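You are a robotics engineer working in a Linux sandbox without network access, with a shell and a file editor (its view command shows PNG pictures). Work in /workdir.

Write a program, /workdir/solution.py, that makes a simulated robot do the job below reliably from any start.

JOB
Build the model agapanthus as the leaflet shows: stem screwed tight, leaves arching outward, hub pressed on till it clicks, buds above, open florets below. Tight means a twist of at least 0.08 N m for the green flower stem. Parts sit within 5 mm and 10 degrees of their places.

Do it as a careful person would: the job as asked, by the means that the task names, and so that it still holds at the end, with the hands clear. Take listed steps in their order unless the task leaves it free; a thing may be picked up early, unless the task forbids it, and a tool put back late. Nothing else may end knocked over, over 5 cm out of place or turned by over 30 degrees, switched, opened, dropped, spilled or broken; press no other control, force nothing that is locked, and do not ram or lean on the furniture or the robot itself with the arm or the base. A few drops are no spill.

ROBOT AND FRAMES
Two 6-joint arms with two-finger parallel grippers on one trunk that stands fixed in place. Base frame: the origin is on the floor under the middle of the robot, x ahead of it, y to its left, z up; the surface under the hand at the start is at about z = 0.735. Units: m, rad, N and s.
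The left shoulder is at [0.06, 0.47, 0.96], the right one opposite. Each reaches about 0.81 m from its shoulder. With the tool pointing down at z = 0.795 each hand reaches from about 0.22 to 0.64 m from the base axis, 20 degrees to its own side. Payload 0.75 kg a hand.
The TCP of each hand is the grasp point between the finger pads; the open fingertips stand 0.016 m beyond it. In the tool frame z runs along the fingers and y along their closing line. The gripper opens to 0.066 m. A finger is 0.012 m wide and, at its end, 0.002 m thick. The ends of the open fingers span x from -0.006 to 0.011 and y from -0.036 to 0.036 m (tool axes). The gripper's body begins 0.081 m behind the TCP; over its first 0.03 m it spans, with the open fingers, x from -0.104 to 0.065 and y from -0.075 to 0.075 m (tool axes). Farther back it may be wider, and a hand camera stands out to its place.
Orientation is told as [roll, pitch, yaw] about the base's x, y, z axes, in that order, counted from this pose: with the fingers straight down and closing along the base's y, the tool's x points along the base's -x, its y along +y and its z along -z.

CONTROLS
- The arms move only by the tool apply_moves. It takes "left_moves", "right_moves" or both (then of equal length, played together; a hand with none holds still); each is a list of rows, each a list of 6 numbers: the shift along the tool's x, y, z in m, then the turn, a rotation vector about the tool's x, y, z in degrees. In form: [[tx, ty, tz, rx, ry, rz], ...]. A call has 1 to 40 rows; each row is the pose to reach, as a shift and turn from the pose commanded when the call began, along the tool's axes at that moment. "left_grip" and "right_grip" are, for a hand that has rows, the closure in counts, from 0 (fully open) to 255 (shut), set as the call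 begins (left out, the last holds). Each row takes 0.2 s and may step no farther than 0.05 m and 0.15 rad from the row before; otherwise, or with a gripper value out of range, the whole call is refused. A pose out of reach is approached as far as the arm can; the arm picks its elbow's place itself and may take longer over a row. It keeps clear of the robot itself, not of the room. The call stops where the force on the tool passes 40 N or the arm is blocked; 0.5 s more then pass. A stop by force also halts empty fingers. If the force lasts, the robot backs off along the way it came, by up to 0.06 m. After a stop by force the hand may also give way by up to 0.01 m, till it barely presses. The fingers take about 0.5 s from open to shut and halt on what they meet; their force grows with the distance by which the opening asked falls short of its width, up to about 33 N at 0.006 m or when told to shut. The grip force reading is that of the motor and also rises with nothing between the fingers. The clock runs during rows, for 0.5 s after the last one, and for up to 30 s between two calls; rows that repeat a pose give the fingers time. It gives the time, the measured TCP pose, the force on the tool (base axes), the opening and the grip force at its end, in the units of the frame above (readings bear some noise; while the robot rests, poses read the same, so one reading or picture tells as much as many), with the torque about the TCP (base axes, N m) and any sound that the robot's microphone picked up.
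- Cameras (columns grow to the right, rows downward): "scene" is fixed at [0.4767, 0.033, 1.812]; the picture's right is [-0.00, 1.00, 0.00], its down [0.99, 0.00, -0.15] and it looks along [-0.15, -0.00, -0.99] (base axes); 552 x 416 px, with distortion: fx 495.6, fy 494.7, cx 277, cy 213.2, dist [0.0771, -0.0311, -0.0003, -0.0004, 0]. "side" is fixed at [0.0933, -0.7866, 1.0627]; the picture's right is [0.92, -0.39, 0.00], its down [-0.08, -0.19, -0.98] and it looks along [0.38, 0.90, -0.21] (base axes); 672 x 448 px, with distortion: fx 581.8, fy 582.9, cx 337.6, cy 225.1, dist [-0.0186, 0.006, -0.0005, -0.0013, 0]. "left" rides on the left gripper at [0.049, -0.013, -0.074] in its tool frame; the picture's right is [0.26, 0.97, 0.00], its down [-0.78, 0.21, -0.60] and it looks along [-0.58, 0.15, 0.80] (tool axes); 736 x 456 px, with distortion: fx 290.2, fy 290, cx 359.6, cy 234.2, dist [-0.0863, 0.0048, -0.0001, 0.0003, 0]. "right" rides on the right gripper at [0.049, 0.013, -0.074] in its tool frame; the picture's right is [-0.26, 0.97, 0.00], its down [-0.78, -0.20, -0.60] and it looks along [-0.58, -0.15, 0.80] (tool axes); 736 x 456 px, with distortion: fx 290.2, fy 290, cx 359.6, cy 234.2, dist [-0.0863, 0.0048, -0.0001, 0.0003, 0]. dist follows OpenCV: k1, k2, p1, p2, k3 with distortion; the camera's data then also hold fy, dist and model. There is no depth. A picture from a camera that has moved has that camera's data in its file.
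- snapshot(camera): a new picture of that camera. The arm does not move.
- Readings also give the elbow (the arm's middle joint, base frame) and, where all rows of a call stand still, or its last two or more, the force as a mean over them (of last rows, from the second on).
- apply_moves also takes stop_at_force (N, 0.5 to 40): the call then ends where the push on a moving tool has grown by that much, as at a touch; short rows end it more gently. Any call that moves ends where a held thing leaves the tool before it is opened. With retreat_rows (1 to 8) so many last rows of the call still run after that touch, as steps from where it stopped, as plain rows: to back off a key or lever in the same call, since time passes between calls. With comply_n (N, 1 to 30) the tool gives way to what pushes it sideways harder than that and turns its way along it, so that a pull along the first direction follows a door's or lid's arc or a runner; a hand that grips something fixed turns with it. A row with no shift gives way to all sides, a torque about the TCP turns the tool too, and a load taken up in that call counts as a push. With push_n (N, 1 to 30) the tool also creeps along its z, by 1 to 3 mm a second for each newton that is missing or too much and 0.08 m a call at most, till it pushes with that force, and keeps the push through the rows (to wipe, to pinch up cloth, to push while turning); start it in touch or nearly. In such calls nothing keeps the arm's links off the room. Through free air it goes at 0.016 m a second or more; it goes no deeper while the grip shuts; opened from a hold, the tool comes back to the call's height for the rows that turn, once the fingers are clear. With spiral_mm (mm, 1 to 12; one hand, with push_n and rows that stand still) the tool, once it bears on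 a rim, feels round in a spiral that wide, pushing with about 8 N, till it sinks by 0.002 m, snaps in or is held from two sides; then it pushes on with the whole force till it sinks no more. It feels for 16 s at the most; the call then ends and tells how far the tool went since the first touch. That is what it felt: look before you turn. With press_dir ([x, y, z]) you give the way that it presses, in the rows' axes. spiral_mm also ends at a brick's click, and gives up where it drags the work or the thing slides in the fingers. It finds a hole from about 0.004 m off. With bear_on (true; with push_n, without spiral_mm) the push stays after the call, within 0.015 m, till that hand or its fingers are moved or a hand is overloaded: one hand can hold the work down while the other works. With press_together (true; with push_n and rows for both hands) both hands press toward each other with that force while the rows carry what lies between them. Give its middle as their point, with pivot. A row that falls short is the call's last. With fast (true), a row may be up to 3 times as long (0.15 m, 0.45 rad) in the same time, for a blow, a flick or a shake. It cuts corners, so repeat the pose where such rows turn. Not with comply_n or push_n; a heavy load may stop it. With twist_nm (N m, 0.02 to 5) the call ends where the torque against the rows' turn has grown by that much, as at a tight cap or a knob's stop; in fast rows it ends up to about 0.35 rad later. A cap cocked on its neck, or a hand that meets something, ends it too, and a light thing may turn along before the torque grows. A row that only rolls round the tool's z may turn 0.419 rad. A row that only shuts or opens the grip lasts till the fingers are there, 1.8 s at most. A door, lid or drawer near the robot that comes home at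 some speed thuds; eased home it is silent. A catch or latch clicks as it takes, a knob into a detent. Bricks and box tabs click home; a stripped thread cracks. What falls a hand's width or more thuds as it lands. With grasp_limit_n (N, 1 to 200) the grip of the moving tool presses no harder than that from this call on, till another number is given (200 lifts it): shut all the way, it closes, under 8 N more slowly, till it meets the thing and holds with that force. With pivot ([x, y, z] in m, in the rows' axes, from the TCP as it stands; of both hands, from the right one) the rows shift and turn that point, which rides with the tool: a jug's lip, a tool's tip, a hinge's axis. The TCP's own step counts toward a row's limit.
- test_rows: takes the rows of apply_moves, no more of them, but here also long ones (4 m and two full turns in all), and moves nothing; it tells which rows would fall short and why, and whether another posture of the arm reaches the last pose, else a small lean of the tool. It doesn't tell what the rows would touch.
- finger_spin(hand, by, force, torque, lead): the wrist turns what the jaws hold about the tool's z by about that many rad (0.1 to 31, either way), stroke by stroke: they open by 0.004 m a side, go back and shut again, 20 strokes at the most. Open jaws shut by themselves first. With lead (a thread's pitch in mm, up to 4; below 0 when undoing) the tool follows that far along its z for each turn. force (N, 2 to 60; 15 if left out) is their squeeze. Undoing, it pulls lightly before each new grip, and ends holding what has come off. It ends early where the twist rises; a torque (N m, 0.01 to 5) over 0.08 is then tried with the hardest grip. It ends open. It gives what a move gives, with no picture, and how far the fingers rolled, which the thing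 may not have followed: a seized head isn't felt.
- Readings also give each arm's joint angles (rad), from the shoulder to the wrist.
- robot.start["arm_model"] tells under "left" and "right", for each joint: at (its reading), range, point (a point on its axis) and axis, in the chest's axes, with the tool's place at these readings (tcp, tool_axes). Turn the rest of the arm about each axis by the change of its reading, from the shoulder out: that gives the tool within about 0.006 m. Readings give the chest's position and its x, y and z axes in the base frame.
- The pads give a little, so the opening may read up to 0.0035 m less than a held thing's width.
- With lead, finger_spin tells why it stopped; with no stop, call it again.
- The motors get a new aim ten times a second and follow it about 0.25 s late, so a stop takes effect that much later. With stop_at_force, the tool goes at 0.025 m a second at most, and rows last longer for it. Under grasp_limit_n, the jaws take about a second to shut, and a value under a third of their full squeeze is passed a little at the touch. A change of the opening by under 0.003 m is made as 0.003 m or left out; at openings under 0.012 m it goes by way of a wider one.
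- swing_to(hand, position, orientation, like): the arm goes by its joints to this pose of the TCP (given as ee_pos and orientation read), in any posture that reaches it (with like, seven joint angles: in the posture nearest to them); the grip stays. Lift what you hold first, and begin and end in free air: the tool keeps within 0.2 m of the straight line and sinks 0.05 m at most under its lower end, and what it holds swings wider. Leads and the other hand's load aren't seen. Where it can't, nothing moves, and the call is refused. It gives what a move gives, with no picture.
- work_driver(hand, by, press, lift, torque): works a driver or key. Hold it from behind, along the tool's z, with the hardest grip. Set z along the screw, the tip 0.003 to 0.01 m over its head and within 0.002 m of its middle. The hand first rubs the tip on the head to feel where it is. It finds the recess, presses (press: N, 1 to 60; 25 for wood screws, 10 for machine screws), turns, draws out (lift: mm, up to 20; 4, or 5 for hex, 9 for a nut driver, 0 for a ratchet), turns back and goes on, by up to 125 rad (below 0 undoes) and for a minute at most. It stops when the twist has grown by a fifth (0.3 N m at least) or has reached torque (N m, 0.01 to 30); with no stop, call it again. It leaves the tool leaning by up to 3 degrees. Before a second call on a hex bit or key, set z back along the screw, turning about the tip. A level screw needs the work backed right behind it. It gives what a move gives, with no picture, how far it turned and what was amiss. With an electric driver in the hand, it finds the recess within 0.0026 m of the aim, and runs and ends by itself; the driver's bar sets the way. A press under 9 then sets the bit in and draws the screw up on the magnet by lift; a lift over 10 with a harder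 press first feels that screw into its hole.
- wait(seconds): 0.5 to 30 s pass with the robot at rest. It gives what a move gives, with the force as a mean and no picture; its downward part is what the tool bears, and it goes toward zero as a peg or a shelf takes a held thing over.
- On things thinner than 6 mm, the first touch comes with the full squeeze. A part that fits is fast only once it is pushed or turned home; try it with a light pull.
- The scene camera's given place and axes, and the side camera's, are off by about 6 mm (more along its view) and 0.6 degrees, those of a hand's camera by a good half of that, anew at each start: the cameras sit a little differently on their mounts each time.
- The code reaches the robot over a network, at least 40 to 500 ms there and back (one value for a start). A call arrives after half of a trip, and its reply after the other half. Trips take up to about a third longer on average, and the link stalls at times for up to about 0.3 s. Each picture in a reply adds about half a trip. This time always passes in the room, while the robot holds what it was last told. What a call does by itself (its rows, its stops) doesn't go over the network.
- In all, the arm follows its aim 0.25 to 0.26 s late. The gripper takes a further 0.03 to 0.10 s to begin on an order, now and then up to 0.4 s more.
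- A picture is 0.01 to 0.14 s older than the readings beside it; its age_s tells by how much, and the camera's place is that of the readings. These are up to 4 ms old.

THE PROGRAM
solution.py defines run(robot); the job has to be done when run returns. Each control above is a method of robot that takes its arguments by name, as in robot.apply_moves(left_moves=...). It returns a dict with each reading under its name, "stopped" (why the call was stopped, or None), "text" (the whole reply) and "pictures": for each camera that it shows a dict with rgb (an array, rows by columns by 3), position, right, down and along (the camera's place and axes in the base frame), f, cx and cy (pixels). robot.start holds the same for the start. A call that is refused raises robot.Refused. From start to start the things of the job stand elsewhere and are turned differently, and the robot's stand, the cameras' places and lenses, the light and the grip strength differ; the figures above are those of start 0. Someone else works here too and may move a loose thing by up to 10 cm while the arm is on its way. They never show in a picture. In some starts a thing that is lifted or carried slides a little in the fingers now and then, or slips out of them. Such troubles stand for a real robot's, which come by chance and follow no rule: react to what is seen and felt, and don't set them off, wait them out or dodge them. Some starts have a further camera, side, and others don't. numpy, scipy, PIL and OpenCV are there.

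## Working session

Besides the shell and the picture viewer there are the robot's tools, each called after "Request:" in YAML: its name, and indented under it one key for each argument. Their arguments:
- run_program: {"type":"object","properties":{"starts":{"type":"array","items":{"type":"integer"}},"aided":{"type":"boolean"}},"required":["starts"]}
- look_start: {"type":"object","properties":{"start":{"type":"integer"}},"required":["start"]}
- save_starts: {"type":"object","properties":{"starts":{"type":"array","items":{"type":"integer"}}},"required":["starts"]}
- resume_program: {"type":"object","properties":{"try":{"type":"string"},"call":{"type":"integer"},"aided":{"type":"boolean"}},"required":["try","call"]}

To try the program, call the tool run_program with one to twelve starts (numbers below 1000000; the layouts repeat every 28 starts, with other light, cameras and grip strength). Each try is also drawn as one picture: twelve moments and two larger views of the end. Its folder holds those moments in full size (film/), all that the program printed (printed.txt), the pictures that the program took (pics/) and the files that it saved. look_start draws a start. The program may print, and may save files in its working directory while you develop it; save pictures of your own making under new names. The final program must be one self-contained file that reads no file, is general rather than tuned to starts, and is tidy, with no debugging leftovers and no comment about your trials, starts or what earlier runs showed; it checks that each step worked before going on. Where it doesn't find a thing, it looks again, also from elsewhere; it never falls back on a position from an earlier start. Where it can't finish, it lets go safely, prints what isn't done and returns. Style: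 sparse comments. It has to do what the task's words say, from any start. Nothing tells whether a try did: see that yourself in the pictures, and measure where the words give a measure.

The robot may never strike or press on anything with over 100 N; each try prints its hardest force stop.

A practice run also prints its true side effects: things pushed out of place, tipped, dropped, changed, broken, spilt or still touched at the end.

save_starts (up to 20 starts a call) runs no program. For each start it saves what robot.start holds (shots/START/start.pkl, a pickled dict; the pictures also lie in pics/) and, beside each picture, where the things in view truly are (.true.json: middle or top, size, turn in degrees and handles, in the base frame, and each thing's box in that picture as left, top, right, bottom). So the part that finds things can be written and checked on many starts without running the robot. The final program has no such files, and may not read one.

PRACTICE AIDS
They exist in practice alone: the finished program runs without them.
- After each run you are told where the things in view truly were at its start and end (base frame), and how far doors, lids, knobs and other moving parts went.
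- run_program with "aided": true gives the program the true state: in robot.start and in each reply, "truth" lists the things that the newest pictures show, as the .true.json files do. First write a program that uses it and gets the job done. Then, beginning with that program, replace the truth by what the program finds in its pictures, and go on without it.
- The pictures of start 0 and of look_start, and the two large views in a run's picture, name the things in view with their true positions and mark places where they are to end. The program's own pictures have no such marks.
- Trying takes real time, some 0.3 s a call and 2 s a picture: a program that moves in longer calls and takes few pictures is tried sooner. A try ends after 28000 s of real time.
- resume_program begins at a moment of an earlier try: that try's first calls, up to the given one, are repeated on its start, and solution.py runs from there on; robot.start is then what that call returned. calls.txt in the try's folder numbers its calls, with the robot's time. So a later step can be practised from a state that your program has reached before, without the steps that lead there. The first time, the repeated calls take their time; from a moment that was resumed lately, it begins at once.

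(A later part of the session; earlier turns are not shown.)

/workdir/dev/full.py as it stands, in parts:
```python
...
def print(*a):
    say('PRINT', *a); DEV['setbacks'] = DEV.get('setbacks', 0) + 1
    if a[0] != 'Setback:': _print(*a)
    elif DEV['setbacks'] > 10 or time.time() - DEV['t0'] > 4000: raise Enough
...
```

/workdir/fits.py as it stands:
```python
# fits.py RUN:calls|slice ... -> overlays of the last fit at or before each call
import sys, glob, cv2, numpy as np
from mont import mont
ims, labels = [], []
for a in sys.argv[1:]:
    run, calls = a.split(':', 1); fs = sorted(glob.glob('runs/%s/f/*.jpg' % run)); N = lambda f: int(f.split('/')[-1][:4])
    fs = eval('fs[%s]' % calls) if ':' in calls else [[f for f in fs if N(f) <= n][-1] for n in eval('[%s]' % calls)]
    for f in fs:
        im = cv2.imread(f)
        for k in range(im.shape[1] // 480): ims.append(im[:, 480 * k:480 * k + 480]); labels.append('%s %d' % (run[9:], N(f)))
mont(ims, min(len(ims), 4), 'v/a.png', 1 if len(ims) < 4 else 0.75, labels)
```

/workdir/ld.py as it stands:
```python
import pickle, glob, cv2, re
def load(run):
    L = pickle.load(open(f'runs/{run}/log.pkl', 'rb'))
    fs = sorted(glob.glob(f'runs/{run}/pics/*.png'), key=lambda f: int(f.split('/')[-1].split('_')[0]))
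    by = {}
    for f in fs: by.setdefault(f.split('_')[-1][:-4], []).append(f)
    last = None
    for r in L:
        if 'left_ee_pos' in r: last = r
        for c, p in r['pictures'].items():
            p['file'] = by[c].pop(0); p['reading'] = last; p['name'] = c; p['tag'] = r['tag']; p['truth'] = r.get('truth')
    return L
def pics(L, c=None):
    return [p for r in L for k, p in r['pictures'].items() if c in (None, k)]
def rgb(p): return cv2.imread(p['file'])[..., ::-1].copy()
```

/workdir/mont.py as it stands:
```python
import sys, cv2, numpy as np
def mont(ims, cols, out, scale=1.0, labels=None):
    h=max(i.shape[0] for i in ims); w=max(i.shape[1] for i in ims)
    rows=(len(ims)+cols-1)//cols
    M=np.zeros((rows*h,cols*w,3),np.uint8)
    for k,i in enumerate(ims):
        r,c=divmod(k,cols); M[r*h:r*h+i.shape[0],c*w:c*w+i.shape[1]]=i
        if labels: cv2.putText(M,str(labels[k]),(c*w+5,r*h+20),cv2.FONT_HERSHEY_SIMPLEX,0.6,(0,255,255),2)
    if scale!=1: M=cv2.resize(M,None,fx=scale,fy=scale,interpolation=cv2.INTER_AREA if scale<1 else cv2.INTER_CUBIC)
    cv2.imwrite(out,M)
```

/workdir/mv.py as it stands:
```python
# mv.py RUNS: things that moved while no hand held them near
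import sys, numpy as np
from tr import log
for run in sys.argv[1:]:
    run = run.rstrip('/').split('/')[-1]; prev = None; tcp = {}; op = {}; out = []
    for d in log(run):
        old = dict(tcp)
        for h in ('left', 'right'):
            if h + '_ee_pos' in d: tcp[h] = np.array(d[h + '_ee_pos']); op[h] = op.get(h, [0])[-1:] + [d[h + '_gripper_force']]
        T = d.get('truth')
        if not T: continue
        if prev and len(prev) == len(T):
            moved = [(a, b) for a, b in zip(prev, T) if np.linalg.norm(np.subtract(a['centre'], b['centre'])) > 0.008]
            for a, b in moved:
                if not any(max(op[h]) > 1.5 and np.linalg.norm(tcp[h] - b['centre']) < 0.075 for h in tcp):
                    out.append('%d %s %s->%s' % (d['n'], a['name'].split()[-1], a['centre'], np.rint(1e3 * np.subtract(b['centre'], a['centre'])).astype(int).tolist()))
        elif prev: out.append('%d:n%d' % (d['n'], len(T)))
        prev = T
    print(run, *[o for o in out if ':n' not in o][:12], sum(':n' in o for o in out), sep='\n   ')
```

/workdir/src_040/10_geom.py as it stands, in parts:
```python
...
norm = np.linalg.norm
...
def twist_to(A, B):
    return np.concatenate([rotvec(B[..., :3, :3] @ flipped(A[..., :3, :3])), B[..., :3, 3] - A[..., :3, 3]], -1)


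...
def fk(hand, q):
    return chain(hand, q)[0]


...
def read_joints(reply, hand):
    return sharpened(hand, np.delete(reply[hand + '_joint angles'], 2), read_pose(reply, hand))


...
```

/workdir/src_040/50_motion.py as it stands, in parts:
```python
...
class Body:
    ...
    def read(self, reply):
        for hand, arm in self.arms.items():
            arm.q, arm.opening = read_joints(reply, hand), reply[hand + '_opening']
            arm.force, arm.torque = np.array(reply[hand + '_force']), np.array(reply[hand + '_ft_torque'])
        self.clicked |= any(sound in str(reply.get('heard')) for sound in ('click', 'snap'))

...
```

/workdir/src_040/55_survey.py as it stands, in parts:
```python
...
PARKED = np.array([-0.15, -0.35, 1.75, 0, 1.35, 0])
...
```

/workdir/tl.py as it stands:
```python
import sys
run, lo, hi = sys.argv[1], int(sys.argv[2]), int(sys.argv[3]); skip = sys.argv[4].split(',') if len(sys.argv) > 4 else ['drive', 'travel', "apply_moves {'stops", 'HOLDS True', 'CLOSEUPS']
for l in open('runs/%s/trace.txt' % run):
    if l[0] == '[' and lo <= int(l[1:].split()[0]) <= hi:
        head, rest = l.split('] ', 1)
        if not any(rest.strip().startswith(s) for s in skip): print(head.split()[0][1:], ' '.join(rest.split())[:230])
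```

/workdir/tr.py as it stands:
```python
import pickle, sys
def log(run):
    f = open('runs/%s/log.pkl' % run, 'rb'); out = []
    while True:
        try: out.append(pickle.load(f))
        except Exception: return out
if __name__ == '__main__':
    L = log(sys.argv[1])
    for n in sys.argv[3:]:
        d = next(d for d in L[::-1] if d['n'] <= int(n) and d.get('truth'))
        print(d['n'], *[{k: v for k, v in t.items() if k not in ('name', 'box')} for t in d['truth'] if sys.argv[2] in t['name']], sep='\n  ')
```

```bash
cd /workdir; python tl.py 040_start47 200 830 drive,travel,CLOSEUPS,HOLDS,apply_moves,swing_to,wait,confirm,sight | grep -v "measure.* stem " | cut -c1-150 | awk 'length>0' | head -150
```

```text
200 grip right 0.0053
206 DRAG [-0.03 -0.05] [-0.028 -0.048]
209 measure [0.24] plinth [380.9 -70.5 735.3] z[ 0. -0. 1.] yaw 81
209 measure [0.97] plinth [382. -67.7 735.3] z[ 0. -0. 1.] yaw 66
209 TAKE stem [ 501.9 -259.2 739.2] z[ 0. -0. 1.] yaw 0 right 0 0.0
221 grip right 0.0118
223 INSERT stem right 0.0
225 measure [0.96] plinth [382.2 -68.2 735.1] z[ 0. -0. 1.] yaw 66
292 grip right 0.0119
293 twist 0.051
294 twist 0.053
295 twist 0.060
296 twist 0.030
310 grip right 0.0118
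311 twist 0.032
312 twist 0.046
313 twist 0.055
314 twist 0.039
324 grip right 0.012
325 twist 0.064
326 twist -0.003
327 twist 0.005
328 twist 0.044
339 grip right 0.0122
340 twist 0.064
341 twist 0.032
342 twist 0.007
343 twist 0.037
353 grip right 0.0122
354 twist 0.031
355 twist -0.012
356 twist 0.149
357 twist 0.161
378 grip right 0.0231
393 measure [0.92] plinth [381.6 -99.2 735.2] z[-0. -0. 1.] yaw 43
393 POINT leaf1_393
406 grip right 0.0234
412 DRAG [-0.01 0.03] [-0.015 0.024]
415 measure [0.9] plinth [366.7 -76.8 735.2] z[-0. -0. 1.] yaw 46
415 TAKE leaf [ 472.3 -317.7 739.2] z[0.01 0.01 1. ] yaw -90 right 19 0.3
418 measure [0.96] leaf [ 473. -317.6 739.3] z[0. 0.01 1. ] yaw -90
423 measure [0.98] leaf [ 472.8 -317.6 739.4] z[0. 0. 1.] yaw -90
428 grip right 0.0172
430 measure [0.89] leaf [49.3 -2. 48.8] z[-0.7 0.04 -0.71] yaw -177 in right
430 PASS right 34 [0.47 0.03 0.87]
435 measure [0.93] leaf [49.4 -1.8 47.4] z[-0.72 0.04 -0.7 ] yaw -177 in right
440 measure [0.95] leaf [49.4 -1.8 47.4] z[-0.72 0.04 -0.7 ] yaw -177 in right
442 grip left 0.0008
446 measure [0.95] leaf [58.6 43.1 45.5] z[-0.54 -0.77 -0.34] yaw 135 in left
446 PASS left 1 [0.35 0.17 0.9 ]
451 measure [0.82] leaf [58.5 42.8 44.9] z[-0.53 -0.77 -0.36] yaw 135 in left
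457 measure [0.82] leaf [58.4 43. 44.8] z[-0.53 -0.77 -0.36] yaw 135 in left
462 grip right 0.0
462 PRINT Setback: the fingers missed the leaf
462 POINT recover_462
465 POINT leaf1_465
465 PASS left 3 [ 0.42 -0.14 0.92]
471 measure [0.85] leaf [59.9 45.1 41.7] z[-0.52 -0.79 -0.33] yaw 139 in left
477 measure [0.89] leaf [60.2 45.8 42.1] z[-0.52 -0.79 -0.32] yaw 139 in left
482 grip right 0.0022
486 measure [0.87] leaf [32. -0.3 25.3] z[-0.86 0.04 -0.51] yaw -91 in right
486 INSERT leaf right 1.0
489 measure [0.91] plinth [366.3 -77. 735. ] z[0. 0. 1.] yaw 46
492 measure [0.9] leaf [31.1 -0.3 26.8] z[-0.9 0.02 -0.44] yaw -91 in right
492 measure [0.89 0.93] leaf [30.7 -0.2 26.3] z[-0.9 0.03 -0.44] yaw -91 in right plinth [366.3 -77. 735.1] z[0. 0. 1.] yaw 46
500 measure [0.84 0.96] leaf [30.6 -0.3 26.4] z[-0.9 0.03 -0.44] yaw -91 in right plinth [366.2 -77. 735.2] z[0. 0. 1.] yaw 46
508 measure [0.81 0.95] leaf [30.4 -0.4 26.3] z[-0.9 0.02 -0.44] yaw -91 in right plinth [365.9 -77.5 735.1] z[0. 0. 1.] yaw 46
516 measure [0.83 0.93] leaf [30.4 -0.3 26.5] z[-0.9 0.03 -0.44] yaw -91 in right plinth [366.1 -76.9 735.1] z[0. 0. 1.] yaw 46
525 measure [0.87 0.95] leaf [29.9 -0.5 26.6] z[-0.89 0.03 -0.46] yaw -92 in right plinth [365.6 -77.4 735.4] z[0. 0. 1.] yaw 46
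528 measure [0.88 0.94] leaf [30.1 -0.5 26.6] z[-0.89 0.04 -0.46] yaw -92 in right plinth [364.6 -78.3 735.3] z[0. 0. 1.] yaw 46
531 measure [0.87 0.94] leaf [30.1 -0.5 26.7] z[-0.89 0.04 -0.46] yaw -92 in right plinth [363.9 -78.7 735.4] z[0. 0. 1.] yaw 46
535 POINT leaf4_535
535 TAKE leaf [ 522.5 -317.5 739.1] z[0. 0.01 1. ] yaw -90 right 9 0.3
538 measure [0.45] leaf [ 524.9 -318.9 739.1] z[-0. -0.03 1. ] yaw -91
538 measure [0.91] leaf [ 525.1 -324.2 740. ] z[-0. -0.04 1. ] yaw -93
543 measure [0.64] leaf [ 525.5 -326.5 740.3] z[ 0. -0.03 1. ] yaw -93
548 grip right 0.0168
550 measure [0.81] leaf [31.8 3.2 47.9] z[-0.6 -0.07 -0.79] yaw 3 in right
550 INSERT leaf right 0.3
552 measure [0.96] plinth [363.8 -78.8 735.3] z[0. 0. 1.] yaw 46
555 measure [0.91] leaf [32.3 3.3 47.7] z[-0.61 -0.07 -0.79] yaw 3 in right
555 measure [0.89 0.96] leaf [32.5 3.3 47.7] z[-0.61 -0.07 -0.79] yaw 3 in right plinth [363.7 -79. 735.2] z[0. 0. 1.] yaw 46
563 measure [0.85 0.96] leaf [32.6 3.2 47.6] z[-0.61 -0.06 -0.79] yaw 3 in right plinth [363.6 -78.8 735.1] z[0. 0. 1.] yaw 46
571 measure [0.87 0.96] leaf [32.3 3.2 47.6] z[-0.61 -0.06 -0.79] yaw 3 in right plinth [363.5 -78.8 735. ] z[0. 0. 1.] yaw 46
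579 measure [0.88 0.96] leaf [32.3 3.3 47.6] z[-0.61 -0.06 -0.79] yaw 3 in right plinth [363.6 -79. 735.1] z[0. 0. 1.] yaw 46
588 measure [0.63 0.95] leaf [31.6 3.6 47.1] z[-0.6 -0.07 -0.79] yaw 5 in right plinth [363.9 -78.6 735.4] z[ 0. -0. 1.] yaw 46
591 measure [0.69] leaf [30.2 2.8 44.9] z[-0.59 -0.06 -0.8 ] yaw 5 in right
591 measure [0.9] leaf [30.4 2.9 44.3] z[-0.6 -0.06 -0.8 ] yaw 5 in right
591 measure [0.89 0.96] leaf [30.4 2.9 44.3] z[-0.6 -0.06 -0.8 ] yaw 5 in right plinth [363.8 -79. 735.1] z[0. 0. 1.] yaw 46
598 measure [0.9 0.97] leaf [30.4 3. 44.3] z[-0.6 -0.06 -0.8 ] yaw 5 in right plinth [363.8 -78.9 735.2] z[0. 0. 1.] yaw 46
606 measure [0.92 0.97] leaf [30.2 2.9 44.3] z[-0.6 -0.06 -0.8 ] yaw 5 in right plinth [363.8 -78.9 735.3] z[ 0. -0. 1.] yaw 46
614 measure [0.93 0.97] leaf [30.2 2.8 44.3] z[-0.6 -0.06 -0.8 ] yaw 5 in right plinth [363.7 -79. 735.2] z[ 0. -0. 1.] yaw 46
623 measure [0.52 0.96] leaf [33.9 3.7 44.6] z[-0.71 -0.09 -0.7 ] yaw 5 in right plinth [364. -78.5 735.8] z[ 0. -0. 1.] yaw 46
623 measure [0.46] leaf [30.1 2. 45.3] z[-0.66 -0.06 -0.75] yaw 6 in right
623 measure [0.45] leaf [32.1 1.7 52.2] z[-0.65 -0.06 -0.75] yaw 8 in right
623 measure [0.44] leaf [26.6 2. 40.8] z[-0.65 -0.07 -0.76] yaw 16 in right
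623 measure [0.5] leaf [28.7 2.2 42.8] z[-0.64 -0.07 -0.76] yaw 7 in right
623 measure [0.36] leaf [26.5 2.1 40.9] z[-0.63 -0.07 -0.78] yaw 16 in right
623 measure [0.53] leaf [31.5 1.7 49.1] z[-0.67 -0.06 -0.74] yaw 7 in right
623 measure [0.26] leaf [27.2 1.8 38. ] z[-0.7 -0.06 -0.71] yaw 6 in right
623 measure [0.45 0.96] leaf [30. 3.2 41.2] z[-0.66 -0.08 -0.74] yaw 5 in right plinth [364. -78.5 735.8] z[ 0. -0. 1.] yaw 46
626 measure [0.74] leaf [26.6 1.9 39.3] z[-0.63 -0.06 -0.77] yaw 2 in right
626 measure [0.51] leaf [26.8 1.8 37.9] z[-0.64 -0.06 -0.76] yaw 5 in right
626 measure [0.22] leaf [39.1 2.9 38.2] z[-0.93 -0.1 -0.35] yaw 12 in right
626 measure [0.39] leaf [25.8 1.4 44.2] z[-0.58 -0.05 -0.81] yaw 5 in right
626 measure [0.52] leaf [37.2 1.8 45.7] z[-0.73 -0.05 -0.68] yaw 4 in right
626 measure [0.59] leaf [38.3 1.9 49.3] z[-0.73 -0.06 -0.68] yaw 8 in right
626 measure [0.44] leaf [29.7 1.7 43.5] z[-0.65 -0.06 -0.76] yaw 7 in right
626 measure [0.71 0.97] leaf [26.9 2.1 37.5] z[-0.63 -0.05 -0.77] yaw -0 in right plinth [363.4 -78.8 735.3] z[ 0. -0. 1.] yaw 46
634 measure [0.84 0.97] leaf [27.1 2.4 36.8] z[-0.63 -0.05 -0.77] yaw -1 in right plinth [363.6 -79.1 735.1] z[ 0. -0. 1.] yaw 46
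642 measure [0.79 0.96] leaf [27.1 2.2 36.8] z[-0.63 -0.05 -0.77] yaw -2 in right plinth [363.5 -78.8 735.2] z[ 0. -0. 1.] yaw 46
650 measure [0.78 0.96] leaf [27. 2.2 36.8] z[-0.63 -0.05 -0.77] yaw -2 in right plinth [363.3 -79.1 735.1] z[ 0. -0. 1.] yaw 46
659 measure [0.73 0.97] leaf [26.1 3.4 35.3] z[-0.65 -0.09 -0.75] yaw -3 in right plinth [363.5 -78.7 735.4] z[ 0. -0. 1.] yaw 46
662 measure [0.76] leaf [24. 2.7 37. ] z[-0.65 -0.07 -0.75] yaw -4 in right
662 measure [0.82] leaf [24.2 3.1 35.4] z[-0.63 -0.08 -0.78] yaw -1 in right
662 measure [0.78 0.96] leaf [24.3 3.2 35.1] z[-0.63 -0.08 -0.78] yaw -1 in right plinth [363.5 -78.8 735.2] z[ 0. -0. 1.] yaw 46
670 measure [0.8 0.96] leaf [24.2 3.2 35.3] z[-0.63 -0.08 -0.77] yaw -1 in right plinth [363.7 -78.7 735.3] z[ 0. -0. 1.] yaw 46
678 measure [0.84 0.96] leaf [24.2 2.7 35. ] z[-0.63 -0.06 -0.78] yaw -2 in right plinth [363.5 -78.6 735.2] z[ 0. -0. 1.] yaw 46
686 measure [0.84 0.96] leaf [23.9 1.9 35.1] z[-0.62 -0.04 -0.78] yaw -2 in right plinth [363.7 -78.7 735.3] z[ 0. -0. 1.] yaw 46
695 measure [0.9 0.96] leaf [22.5 -0.1 35.7] z[-0.59 0.01 -0.81] yaw -1 in right plinth [363.7 -78.8 735.4] z[ 0. -0. 1.] yaw 46
698 measure [0.91 0.97] leaf [21. -1.7 36.6] z[-0.54 0.06 -0.84] yaw -1 in right plinth [363.6 -78.8 735.4] z[ 0. -0. 1.] yaw 46
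701 measure [0.76 0.98] leaf [19.7 -2.5 35.4] z[-0.52 0.08 -0.85] yaw -3 in right plinth [363.6 -78.8 735.4] z[ 0. -0. 1.] yaw 46
704 measure [0.74 0.97] leaf [19.4 -2.2 35.9] z[-0.51 0.07 -0.86] yaw -0 in right plinth [363.6 -78.8 735.3] z[ 0. -0. 1.] yaw 46
708 POINT leaf2_708
708 TAKE leaf [ 422.5 -317.3 739.7] z[0. 0. 1.] yaw -90 right 14 0.5
712 measure [0.31] leaf [ 426.5 -318.9 740. ] z[ 0.03 -0.02 1. ] yaw -94
712 measure [0.92] leaf [ 428.9 -321.8 739.5] z[ 0.01 -0.02 1. ] yaw -94
717 measure [0.93] leaf [ 429.5 -324.6 739.6] z[0. 0.01 1. ] yaw -94
722 grip right 0.0192
724 measure [0.65] leaf [11.7 1.9 74.8] z[-0.25 -0.04 -0.97] yaw 2 in right
724 INSERT leaf right 0.2
726 measure [0.95] plinth [363.6 -79.1 735.2] z[ 0. -0. 1.] yaw 46
729 measure [0.75] leaf [12.3 2.2 73.7] z[-0.26 -0.04 -0.97] yaw 2 in right
729 measure [0.75] leaf [12.3 2.2 73.8] z[-0.26 -0.04 -0.97] yaw 2 in right
729 measure [0.74] leaf [12.3 2.3 73.9] z[-0.26 -0.05 -0.97] yaw 2 in right
729 measure [0.74] leaf [12.3 2.2 73.6] z[-0.26 -0.04 -0.97] yaw 2 in right
729 measure [0.75] leaf [12.3 2.2 73.7] z[-0.26 -0.04 -0.97] yaw 2 in right
729 measure [0.74] leaf [12.3 2.2 73.7] z[-0.26 -0.04 -0.97] yaw 2 in right
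729 measure [0.74] leaf [12.3 2.2 73.7] z[-0.26 -0.04 -0.97] yaw 2 in right
729 measure [0.7 0.96] leaf [12.8 4.3 71.5] z[-0.27 -0.05 -0.96] yaw 1 in right plinth [364. -79.1 734.8] z[ 0. -0. 1.] yaw 46
737 measure [0.68 0.97] leaf [13.1 4.4 71.3] z[-0.27 -0.05 -0.96] yaw 1 in right plinth [363.9 -79. 734.6] z[0. 0. 1.] yaw 46
745 measure [0.67 0.95] leaf [12.9 2.7 70.3] z[-0.27 -0.02 -0.96] yaw 0 in right plinth [364.2 -78.8 734.8] z[0. 0. 1.] yaw 46
753 measure [0.68 0.97] leaf [13.2 2. 69.9] z[-0.27 -0.01 -0.96] yaw -0 in right plinth [364.1 -78.8 734.9] z[ 0. -0. 1.] yaw 46
762 measure [0.67 0.96] leaf [11. 1.7 68.7] z[-0.24 0.01 -0.97] yaw -1 in right plinth [364.3 -79. 734.9] z[ 0. -0. 1.] yaw 46
765 measure [0.8] leaf [ 9.9 -3.9 70. ] z[-0.23 0.07 -0.97] yaw -1 in right
765 measure [0.74 0.95] leaf [11.7 -4.1 68.6] z[-0.25 0.08 -0.97] yaw -1 in right plinth [364.2 -78.9 734.8] z[0. 0. 1.] yaw 46
773 measure [0.74 0.93] leaf [11.2 -4.1 68.4] z[-0.24 0.08 -0.97] yaw -1 in right plinth [364.2 -78.9 734.9] z[0. 0. 1.] yaw 46
781 measure [0.77 0.93] leaf [11.4 -4.1 68.4] z[-0.24 0.08 -0.97] yaw -1 in right plinth [364.2 -78.9 735. ] z[0. 0. 1.] yaw 46
789 measure [0.76 0.93] leaf [11.6 -4.1 68.3] z[-0.25 0.08 -0.97] yaw -1 in right plinth [364.2 -78.9 735. ] z[0. 0. 1.] yaw 46
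798 measure [0.75 0.92] leaf [10.1 -4.3 68. ] z[-0.22 0.09 -0.97] yaw -1 in right plinth [364. -79.1 735.1] z[0. 0. 1.] yaw 46
```

```bash
cd /workdir && python mv.py runs/040_start47 | head -40; python tl.py 040_start47 366 394 CLOSEUPS,HOLDS,apply_moves,swing_to,wait,confirm | cut -c1-150; python tl.py 040_start47 535 550 CLOSEUPS,HOLDS,apply_moves,swing_to,wait,confirm | cut -c1-150;  python fits.py 040_start47:538,543,579,588,614,623
```

```text
040_start47
   112 plinth [0.447, -0.019, 0.761]->[8, 61, 0]
   536 leaf [0.525, -0.354, 0.786]->[1, -10, 0]
   935 leaf [0.522, -0.163, 0.805]->[-3, -1, -16]
   936 leaf [0.519, -0.164, 0.789]->[44, -40, -21]
   937 leaf [0.563, -0.204, 0.768]->[1, 9, 0]
   0
367 travel right [ 1.19 0.91 1.14 -0.74 1.5 2.09]
368 measure [0.96] stem [384.2 -93.7 775.4] z[ 0.01 -0.01 1. ] yaw 26
369 drive 4 [-6.3 -1.5 -1.9] [ 1.9 5.5 -2.1] 0.035
370 drive 2 [-6. -4.1 -3.4] [-2.4 -4.7 0. ] 0.035
371 drive 2 [-5.6 -3.3 -2.3] [-2. -4.5 0.2] 0.035
372 drive 2 [-5.3 -3.5 -2.2] [-2.7 -4.4 1. ] 0.035
373 measure [0.96] stem [383.2 -92.7 775.8] z[ 0.02 -0.02 1. ] yaw 26
374 drive 8 [-4.5 -2.6 -1.4] [-3.5 -5.5 2.1] 0.0349
375 drive 3 [-4.3 -2.5 -1.4] [-2.6 -4.9 2.7] 0.0349
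376 drive 3 [-4.3 -2.7 -1.5] [-1. 0.4 4.8] 0.035
377 drive 3 [-4.2 -2.7 -1.5] [-3.4 -3.1 6.8] 0.0349
378 grip right 0.0231
379 drive 4 [-1.3 -1. 0.2] [ 0.3 -2.5 1.9] 0.0234
380 drive 5 [-2. -1.6 0.3] [-1.1 -3.1 3. ] 0.0238
381 drive 5 [-1.9 -1.2 0.1] [ 0.5 -2.6 1.3] 0.0239
382 drive 5 [-1.8 -1.5 0.2] [-0.3 -3. 1.9] 0.0239
384 drive 10 [-3.9 -5.1 -5.5] [-1.6 -4.6 0.9] 0.0469
385 travel left [0.66 0.54 1.45 0.93 0.9 1.8 ]
387 travel left [ 0.54 0.72 1.25 0.9 1.05 -1.82]
389 travel right [ 1.47 0.8 1.11 -0.75 1.82 1.59]
392 travel right [ 1.25 0.46 1.38 -0.66 1.41 -1.19]
393 measure [0.92] plinth [381.6 -99.2 735.2] z[-0. -0. 1.] yaw 43
393 POINT leaf1_393
535 POINT leaf4_535
535 TAKE leaf [ 522.5 -317.5 739.1] z[0. 0.01 1. ] yaw -90 right 9 0.3
536 travel right [ 0.03 0.63 1.58 0.72 1.05 -2.02]
538 measure [0.45] leaf [ 524.9 -318.9 739.1] z[-0. -0.03 1. ] yaw -91
538 measure [0.91] leaf [ 525.1 -324.2 740. ] z[-0. -0.04 1. ] yaw -93
539 drive 4 [5. 3.3 2.3] [1.3 0.9 1.3] 0.0281
540 drive 2 [4.5 2.9 2.1] [ 3.9 -0.5 -1.5] 0.0281
541 drive 2 [4.7 2.4 1.6] [ 5.2 0. -2.1] 0.0281
542 drive 2 [5.6 1.4 2.5] [ 4.8 0.2 -0.7] 0.0281
543 measure [0.64] leaf [ 525.5 -326.5 740.3] z[ 0. -0.03 1. ] yaw -93
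544 drive 9 [5.4 2.2 2.3] [ 1.9 -0.1 1.6] 0.0281
545 drive 4 [5.6 2. 1.6] [ 4.7 0.2 -2.5] 0.0281
546 drive 4 [4.9 2. 1.5] [ 5.1 -0.6 -3.1] 0.0281
547 drive 3 [4.6 1.1 1.6] [ 5.2 -0.1 -2.6] 0.0281
548 grip right 0.0168
549 drive 11 [5.3 1.2 2.6] [-0.1 -0.9 -2.6] 0.0168
550 measure [0.81] leaf [31.8 3.2 47.9] z[-0.6 -0.07 -0.79] yaw 3 in right
550 INSERT leaf right 0.3
```

```bash
cd /workdir && cat src/50_motion.py && grep -n "drive" -A6 dev/log.py | head -40
```

```text
# ------------------------------------------------------------------ motion

OPEN, SHUT = 0.0659, 0.0002
STIFFNESS = np.array([43.0, 265, 227, 78, 37, 10.4])


class Arm:
    """One arm. Its joints sag and stick, so what it is told (its aim) is kept apart from where it is (q)."""
    SAG = np.array([0, 45, 18, 78, 40, 0]) / 1000
    STICKING = np.array([2.5, 8.5, 8, 3, 5, 4.5]) / 1000
    STICKING_UNDER_LOAD = np.array([0, 19, 0, 0, 0, 0]) / 1000
    LEAST_TURN = np.array([0.7, 2, 2, 2, 2, 2]) / 1000

    def __init__(self, body, hand):
        self.body, self.hand, self.calibration = body, hand, body.rig.arms[hand]
        self.q = self.aim = self.opening = self.force = self.torque = self.load = self.hold = None
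        self.aim_known = False
        self.bias, self.correction = np.zeros(6), np.eye(4)

    @property
    def other(self):
        return self.body.arms[OTHER[self.hand]]

    @property
    def tool(self):
        return self.correction @ self.calibration.tool(self.q)

    def joints(self, T):
        return self.calibration.joints(inv(self.correction) @ T)

    def balls(self, opening=None):
        balls = hand_balls(self.opening if opening is None else opening)
        return balls if self.load is None else np.r_[balls, load_balls(self.load.kind, self.load.T)]

    def meshes(self, q):
        return arm_meshes(self.hand, q + self.calibration.zeros, self.calibration.tool(q), self.opening)

    def cloud(self, q=None):
        """Points on the arm and its load, as it stands or at the joint angles q."""
        q = self.q if q is None else q
        return cloud_of(self.meshes(q) + ([(self.load.mesh, self.calibration.tool(q) @ self.load.T)] if self.load else []))

    def lag(self, q, way):
        """How far beyond their aim the joints come to rest after turning in the directions `way`."""
        tool, elbow, wrist = chain(self.hand, q[..., None, :] + 1e-5 * np.eye(7, 6))
        height = 0.35 * elbow[..., 2] + 0.55 * wrist[..., 2] + 0.45 * tool[..., 2, 3]
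        load = (height[..., 6:] - height[..., :6]) / 1e-5
        return self.bias + self.SAG * load - (self.STICKING + self.STICKING_UNDER_LOAD * np.abs(load)) * way

    def lose_aim(self):
        self.aim, self.aim_known = self.q - np.clip(0, self.lag(self.q, 1), self.lag(self.q, -1)), False

    def send(self, aims, **options):
        """Runs through joint aims, with further rows where they lie too far apart."""
        aims = np.r_[[self.aim], aims]
        while True:
            poses = fk(self.hand, aims)
            steps = twist_to(poses[:-1], poses[1:])
            long = np.nonzero((norm(steps[:, :3], axis=1) > 0.148) | (norm(steps[:, 3:], axis=1) > 0.049))[0]
            if not len(long):
                break
            aims = np.insert(aims, long + 1, (aims[long] + aims[long + 1]) / 2, 0)
        for first in range(1, len(aims), 40):
            rows = twist_to(np.eye(4), inv(poses[first - 1]) @ poses[first:first + 40])
            options[self.hand + '_moves'] = np.c_[rows[:, 3:], np.degrees(rows[:, :3])].tolist()
            reply = self.body.call('apply_moves', **options)
            self.aim = aims[first:first + 40][-1]
            trouble = reply['stopped'] or next((reply[key] for key in reply if 'out of reach' in key), None)
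            if trouble:
                self.lose_aim()
                raise Failure('the %s arm stopped: %s' % (self.hand, trouble))

    def regain_aim(self):
        T = fk(self.hand, self.aim)
        self.body.call('swing_to', hand=self.hand, position=T[:3, 3].tolist(), like=np.insert(self.aim, 2, 0).tolist(),
                       orientation=Rotation.from_matrix(T[:3, :3] @ DOWN).as_euler('xyz').tolist())
        self.aim_known = True

    def travel(self, goal, room):
        """Goes to the joint angles `goal` by a free way, the more slowly the closer things are."""
        route = Route(room, self.calibration, (self.q, goal), self.balls())
        path = route.low_path(self.body.rng) if self.load else route.path(self.body.rng)
        gaps, poses = route.gaps(path[1:]), fk(self.hand, path)
        steps = twist_to(poses[:-1], poses[1:])
        pace = np.clip(gaps / HORIZON, 0.25, 1) ** 1.3
        rows = np.r_[0, np.cumsum(np.maximum(norm(steps[:, :3], axis=1) / 0.13, norm(steps[:, 3:], axis=1) / 0.04) / pace)]
        marks = np.linspace(0, rows[-1], 2 + int(rows[-1]))
        marks = np.r_[marks[:-1], marks[-1] - marks[1] * np.array([0.4, 0.1, 0])]
        path = np.stack([np.interp(marks, rows, joint) for joint in path.T], 1)
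        aims = path[1:] - self.lag(path[1:], np.tanh(np.diff(path, axis=0) / np.diff(marks)[:, None].clip(1e-6) / 0.002))
        if not self.aim_known:
            freest = np.interp(marks[1:], rows[1:], gaps).argmax()
            self.send(aims[:freest + 1])
            self.regain_aim()
            aims = aims[freest:]
        self.send(np.r_[aims, aims[-1:], [goal - self.lag(goal, 0)]])
        self.bias, self.correction = np.zeros(6), np.eye(4)

    def drive(self, path, learning=0.0, force=(0, 0, 0), point=PAD, **options):
        """Follows a short joint path, while a point of the tool pushes with a force."""
        torques = jacobian(self.hand, self.q + self.calibration.zeros).T @ np.r_[np.cross(self.tool[:3, :3] @ point, force), force]
        way = np.clip(np.diff(np.r_[[self.q], path], axis=0) * len(path) / self.LEAST_TURN, -1, 1)
        self.send(path - self.lag(path, way) + torques / STIFFNESS, **options)
        self.bias = np.clip(self.bias + learning * np.clip(self.q - path[-1], -0.006, 0.006), -0.012, 0.012)

    def step(self, goal, stride=0.0025, **manner):
        """Moves the tool straight to a pose nearby."""
        twist = twist_to(self.tool, goal)
        count = 1 + int(max(norm(twist[3:]), 0.08 * norm(twist[:3])) / stride)
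        path = self.joints(nudged(self.tool, np.linspace(0, 1, count + 1)[1:, None] * twist))[0]
        self.drive(self.q + wrap(path - self.q), **manner)

    def turns_for(self, moves, point, joints):
        """Small turns of some of the joints that shift a point of the tool."""
        J = jacobian(self.hand, self.q + self.calibration.zeros)
        J = np.r_[0.03 * J[:3], J[3:] - skew(self.tool[:3, :3] @ point) @ J[:3]] * joints
        return moves @ np.linalg.pinv(J)[:, 3:].T

    def nudge(self, move, point=PAD, learning=0.3):
        """Shifts a point of the tool by a few millimetres without the shoulder, which sticks the most."""
        goal = self.q + self.turns_for(move, point, [1, 0, 1, 1, 1, 1])
        self.drive(np.linspace(self.q, goal, 2 + int(norm(move) / 0.0025))[1:], learning)

    def roll(self, by, centre, **manner):
        """Turns the upright hand about its pads, which stay over a centre."""
        path = self.q + np.linspace(0, SIDE[self.hand] * by, 2 + int(abs(by) / 0.14))[1:, None] * np.eye(6)[5]
        misses = centre - carry(self.correction @ self.calibration.tool(path), PAD)
        self.drive(path + self.turns_for(misses * [1, 1, 0], PAD, [1, 0, 0, 1, 1, 0]), **manner)

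    def drag(self, move):
        """Slides a heavy thing over the table, taking up a part of its weight; returns how far it came."""
        start, pull, length = self.tool, 1.0, norm(move)
        for _ in range(60):
            done = (self.tool[:3, 3] - start[:3, 3]) @ unit(move)
            if done > length - 0.004:
                break
            ahead = min(0.012, length - done)
            self.step(shift((done + ahead) * unit(move)) @ start, 0.004, force=pull * unit(move) + 5 * EZ)
            made = (self.tool[:3, 3] - start[:3, 3]) @ unit(move) - done
            pull = np.clip(pull + 0.7 * np.clip(1 - made / ahead, -1, 1), 0, 10)
        self.step(self.tool)
        return (self.tool[:3, 3] - start[:3, 3]) * [1, 1, 0]

    def reach(self, goal, tolerance=0.001, point=PAD, tries=8, stride=0.0025):
        """Brings a point of the tool to where the pose `goal` puts it; returns how far off it stays."""
        for _ in range(tries):
            miss = carry(goal, point) - carry(self.tool, point)
            if norm(miss) > 0.0045 or norm(twist_to(self.tool, goal)[:3]) > 0.04:
                self.step(goal, stride, learning=0.15)
            elif norm(miss) > tolerance:
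                self.nudge(0.8 * miss, point)
        return norm(carry(goal, point) - carry(self.tool, point))

    def grip(self, opening, **options):
        counts = int(np.clip(round(255 * (1 - opening / OPEN)), 0, 255))
        if abs(opening - self.opening) > 0.001 or not opening:
            self.send([self.aim], **{self.hand + '_grip': counts}, **options)


class Body:
    """The robot: its arms, its cameras and its microphone."""

    def __init__(self, robot):
        self.robot, self.rng = robot, np.random.default_rng(0)
        pictures = robot.start['pictures']
        self.rig = Rig({hand: inv(read_pose(robot.start, hand)) @ given_pose(pictures[hand]) for hand in HANDS})
        self.arms = {hand: Arm(self, hand) for hand in HANDS}
        self.fixed = {name: Station((0.012, 0.008), given_pose(pictures[name])) for name in pictures if name not in HANDS}
        self.clicked = False
        self.read(robot.start)
        for arm in self.arms.values():
            arm.lose_aim()

    def read(self, reply):
        for hand, arm in self.arms.items():
            arm.q, arm.opening = read_joints(reply, hand), reply[hand + '_opening']
            arm.force, arm.torque = np.array(reply[hand + '_force']), np.array(reply[hand + '_ft_torque'])
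        self.clicked |= any(sound in str(reply.get('heard')) for sound in ('click', 'snap'))

    def call(self, control, **arguments):
        try:
            reply = getattr(self.robot, control)(**arguments)
        except self.robot.Refused as refusal:
            raise Failure('%s was refused: %s' % (control, refusal)) from None
        if 'left_ee_pos' in reply:
            self.read(reply)
        return reply

    def look(self, *cameras):
        pictures = {name: self.call('snapshot', camera=name)['pictures'][name] for name in cameras}
        stations = dict(self.fixed)
        for hand, arm in self.arms.items():
            stations[hand] = Station((0.0015, 0.0005), calibration=arm.calibration, q=arm.q)
        openings = {hand: arm.opening for hand, arm in self.arms.items()}
        return [View(picture, name, stations, openings) for name, picture in pictures.items()]
94:    if detail: hook(Arm, 'drive', after=lambda r, s, path, *a, **k: say('  drive', len(path), (twist_to(fk(s.hand, path[-1]), fk(s.hand, s.q))[3:] * 1e3).round(1), s.force, s.opening, np.round(k['force'], 1) if 'force' in k else ''))
95-    hook(Arm, 'travel', after=lambda r, s, g, room: say('travel', s.hand, g.round(2)))
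96-    hook(Arm, 'grip', after=lambda r, s, o, **k: o == 0 and say('grip', s.hand, s.opening))
97-    hook(Handler, 'fit', after=lambda r, s, sp, *a, **k: say('measure', np.round([agreement(r[t]) for t in sp], 2), *[show(t) for t in sp]))
98-    hook(Handler, 'sight', after=lambda r, s, arm, seat, **k: say('sight aside %.1f over mouth %.1f turn %.1f' % (r[0] * 1e3, (r[1] - seat.depth) * 1e3, np.degrees(r[2]))))
99-    hook(Seat, 'holds', after=lambda r, s, t: s.offset(t.T)[0] < 0.02 and say('HOLDS', r, s.name, (np.array(s.offset(t.T)) * [1e3, 1e3, 57.3]).round(1)))
100-    def gi(t, g): return int(np.argmin([abs(x.tool[2] - g.tool[2]).sum() if t.kind.round else abs(x.tool - g.tool).sum() for x in GRIPS[t.kind] + PICKING_GRIPS.get(t.kind, [])]))
```

```bash
cd /workdir; cat > t61.py <<'E'
# residuals of drives per hand, before and after each stop
import re, glob, sys, numpy as np
from tr import log
for r in sys.argv[1:]:
    run = r.split('/')[-1]
    T = open(r + '/trace.txt').read().split('\n')
    if not any('arm stopped' in l for l in T): continue
    L = {d['n']: d for d in log(run)}
    stops = [(int(l[1:].split()[0]), l.split('Setback: ')[1][:150]) for l in T if 'PRINT' in l and 'arm stopped' in l]
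    R = {'left': [], 'right': []}
    for l in T:
        m = re.match(r'\[(\d+) .*?\]\s+drive \d+ \[(.*?)\]', l)
        if m and int(m[1]) in L:
            a = L[int(m[1])]['args']; hand = 'left' if 'left_moves' in a else 'right'
            R[hand].append((int(m[1]), np.linalg.norm([float(x) for x in m[2].split()])))
    print(run)
    for n, why in stops:
        print('  ', n, why)
        for hand, v in R.items():
            v = np.array(v); b, a = v[v[:, 0] < n][-60:, 1], v[v[:, 0] > n][:60, 1]
            print('      ', hand, 'before %.1f after %.1f' % (np.median(b) if len(b) else -1, np.median(a) if len(a) else -1))
E
python t61.py runs/03[2-9]_* runs/040_*
```

```text
032_start12
   159 the right arm stopped: stopped in row 11 (right hand): the force on the tool passed its limit at 48 N (the readings are from after the stop); the comm
       left before 1.0 after 3.5
       right before -1.0 after 1.0
033_start14
   1157 the left arm stopped: stopped in row 5 (left hand): the force on the tool passed its limit at 50 N (the readings are from after the stop); the command
       left before 0.8 after 4.3
       right before 1.0 after 0.9
034_start11
   900 the left arm stopped: stopped in row 15 (left hand): the held thing left the tool; the commanded pose is now the measured one
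       left before 0.8 after 0.7
       right before 1.0 after -1.0
036_start38
   897 the left arm stopped: stopped in row 7 (left hand): the force on the tool passed its limit at 42 N (the readings are from after the stop); the command
       left before 1.2 after 1.3
       right before 0.9 after 1.1
   934 the left arm stopped: stopped in row 14 (left hand): the force on the tool passed its limit at 41 N (the readings are from after the stop); the comman
       left before 1.9 after 1.0
       right before 0.9 after 1.1
   972 the left arm stopped: stopped in row 5 (left hand): the force on the tool passed its limit at 41 N (the readings are from after the stop); the command
       left before 1.8 after 1.0
       right before 0.9 after 1.1
040_start45
   471 the left arm stopped: row 28 (row 28: the arm would meet the other arm; short by 0.02 m and 0.017 rad)
       left before 1.5 after 0.8
       right before 1.0 after 1.4
040_start47
   159 the left arm stopped: stopped in row 4 (left hand): the arm was blocked (hand on the other arm); the commanded pose is now the measured one
       left before 9.7 after 0.9
       right before 0.9 after 2.5
```

```bash
cd /workdir && cat > t62.py <<'E'
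import sys, numpy as np
from tr import log
run, lo, hi = sys.argv[1], int(sys.argv[2]), int(sys.argv[3])
for d in log(run):
    if lo <= d['n'] <= hi and 'left_ee_pos' in d:
        a = d['args']; what = [k + ':' + str(len(v)) for k, v in a.items() if 'moves' in k] + [a.get('hand', ''), np.round(a.get('position', []), 4)]
        print(d['n'], d['call'], *what, 'L', d['left_ee_pos'], 'R', d['right_ee_pos'], (d.get('stopped') or '')[:30])
E
python t62.py 040_start47 156 170; echo; python t62.py 033_start14 1155 1166; echo; python t62.py 032_start12 157 166; echo; python t62.py 036_start38 895 903
```

```text
156 apply_moves left_moves:4  [] L [0.4102, -0.0248, 0.7937] R [0.4039, -0.0537, 0.9146] 
157 apply_moves left_moves:4  [] L [0.4097, -0.0251, 0.7939] R [0.4035, -0.0537, 0.9146] 
158 apply_moves left_moves:4  [] L [0.4096, -0.0254, 0.7939] R [0.4034, -0.0538, 0.9146] 
159 apply_moves left_moves:4  [] L [0.4088, -0.0255, 0.7937] R [0.4031, -0.0541, 0.9145] stopped in row 4 (left hand): 
160 wait  [] L [0.4087, -0.0255, 0.7937] R [0.4032, -0.0541, 0.9145] 
161 apply_moves left_moves:1  [] L [0.4082, -0.0263, 0.7941] R [0.4032, -0.054, 0.9146] 
162 apply_moves left_moves:10  [] L [0.4125, 0.0033, 0.8176] R [0.4033, -0.054, 0.9146] 
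163 apply_moves left_moves:6  [] L [0.4498, 0.0564, 0.8318] R [0.4034, -0.054, 0.9147] 
164 swing_to left [0.4526 0.0559 0.8489] L [0.4488, 0.0575, 0.8309] R [0.4034, -0.054, 0.9147] 
165 apply_moves left_moves:3  [] L [0.4484, 0.0594, 0.8301] R [0.4035, -0.054, 0.9147] 
167 apply_moves left_moves:1  [] L [0.4506, 0.0601, 0.8303] R [0.4035, -0.054, 0.9148] 
168 wait  [] L [0.4505, 0.0603, 0.8295] R [0.4035, -0.054, 0.9148] 
169 apply_moves left_moves:20  [] L [0.3813, 0.519, 1.1264] R [0.4036, -0.054, 0.9148] 
170 apply_moves right_moves:18  [] L [0.3811, 0.5189, 1.127] R [0.3916, -0.5172, 1.1308] 

1156 apply_moves left_moves:5  [] L [0.6718, 0.431, 0.7818] R [0.4034, 0.0219, 0.9452] stopped in row 5 (left hand): 
1157 apply_moves left_moves:4  [] L [0.6671, 0.4272, 0.8007] R [0.4034, 0.0219, 0.9453] 
1158 wait  [] L [0.6669, 0.427, 0.8009] R [0.4034, 0.0219, 0.9453] 
1159 apply_moves left_moves:40  [] L [0.6302, 0.3763, 0.8143] R [0.4034, 0.0219, 0.9454] 
1160 apply_moves left_moves:2  [] L [0.6335, 0.3824, 0.8197] R [0.4034, 0.0219, 0.9454] 
1161 swing_to left [0.6383 0.3845 0.8343] L [0.6348, 0.3833, 0.8206] R [0.4034, 0.0219, 0.9454] 
1162 apply_moves left_moves:15  [] L [0.6384, 0.4558, 0.8193] R [0.4034, 0.0219, 0.9454] 
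1163 apply_moves left_moves:1  [] L [0.6382, 0.4553, 0.8186] R [0.4034, 0.0219, 0.9454] 
1165 apply_moves left_moves:1  [] L [0.6386, 0.4561, 0.8194] R [0.4034, 0.0219, 0.9455] 
1166 apply_moves left_moves:40  [] L [0.6516, 0.4195, 0.783] R [0.4034, 0.0219, 0.9455] 

157 apply_moves right_moves:27  [] L [0.6761, 0.4615, 0.8629] R [0.6399, -0.4217, 0.843] 
159 apply_moves right_moves:13  [] L [0.6766, 0.4617, 0.8632] R [0.6878, -0.4131, 0.8503] stopped in row 11 (right hand)
160 wait  [] L [0.6765, 0.4617, 0.8631] R [0.6878, -0.4129, 0.8504] 
161 apply_moves left_moves:17  [] L [0.3817, 0.5188, 1.1266] R [0.6878, -0.4127, 0.8506] 
162 apply_moves right_moves:2  [] L [0.3818, 0.5189, 1.1267] R [0.6783, -0.4206, 0.8957] 
163 swing_to right [ 0.6763 -0.4234  0.9169] L [0.3818, 0.5189, 1.1267] R [0.6738, -0.4225, 0.8943] 
164 apply_moves right_moves:17  [] L [0.3818, 0.5189, 1.1269] R [0.3805, -0.5182, 1.1288] 

896 apply_moves left_moves:10  [] L [0.2553, 0.2466, 0.7705] R [0.3911, -0.0951, 1.0598] stopped in row 7 (left hand): 
897 apply_moves left_moves:6  [] L [0.2624, 0.2537, 0.7841] R [0.3911, -0.0951, 1.0598] 
898 wait  [] L [0.2629, 0.2541, 0.7848] R [0.3911, -0.0951, 1.0598] 
899 apply_moves left_moves:16  [] L [0.2767, 0.2222, 0.8049] R [0.3911, -0.0951, 1.0599] 
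900 swing_to left [0.2759 0.22   0.8021] L [0.2746, 0.2228, 0.8004] R [0.3911, -0.0951, 1.0599] 
901 apply_moves left_moves:11  [] L [0.2853, 0.214, 0.8151] R [0.3911, -0.0951, 1.0599] 
902 apply_moves left_moves:1  [] L [0.2857, 0.2137, 0.8146] R [0.3911, -0.0951, 1.0599] 
```

```bash
cd /workdir && cat > t63.py <<'E'
# how far from PARKED the arms rest after parking
import re, glob, sys, numpy as np
from off import *
from tr import log
for r in sys.argv[1:]:
    run = r.split('/')[-1]
    try: T = open(r + '/trace.txt').read().split('\n'); L = {d['n']: d for d in log(run)}
    except Exception: continue
    out = []
    for l in T:
        m = re.match(r'\[(\d+) .*?\] travel (\w+) \[-0.15 -0.35 +1.75', l)
        if m and int(m[1]) in L and 'left_ee_pos' in L[int(m[1])]:
            t = twist_to(fk(m[2], PARKED), fk(m[2], read_joints(L[int(m[1])], m[2])))
            out.append((int(m[1]), m[2][0], round(1e3 * norm(t[3:]), 1), round(1e3 * norm(t[:3]))))
    if out: print(run, len(out), 'median %.1f' % np.median([o[2] for o in out]), ' '.join('%d%s:%.1f/%d' % o for o in out if o[2] > 3.2 or o[3] > 14)[:200])
E
python t63.py runs/032_start12 runs/033_start14 runs/036_* runs/039_* runs/040_*
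```

```text
032_start12 8 median 1.2 
033_start14 13 median 1.4 289l:3.4/11
036_start25 10 median 1.4 
036_start26 17 median 1.4 
036_start27 21 median 1.5 
036_start30 15 median 1.0 
036_start38 16 median 2.2 1027r:4.2/9 1081r:2.7/19 1266r:3.5/12
036_start39 14 median 1.4 
036_start41 10 median 1.4 
039_start28 15 median 1.1 
039_start29 9 median 1.7 
039_start31 12 median 1.2 
039_start32 7 median 1.0 
039_start33 8 median 1.4 
039_start41 8 median 1.8 1151r:4.0/5
039_start42 9 median 1.5 
039_start55 12 median 1.4 
040_start34 12 median 1.1 
040_start35 10 median 1.1 
040_start36 6 median 1.4 
040_start37 10 median 1.8 
040_start40 7 median 1.4 
040_start42 11 median 1.3 
040_start43 9 median 0.8 
040_start44 8 median 0.8 
040_start45 10 median 1.2 
040_start46 26 median 1.8 1016r:5.7/6
040_start47 15 median 1.4 170r:10.6/35 466r:12.5/22 822r:10.8/42 938r:11.0/41
040_start48 9 median 1.2 
```

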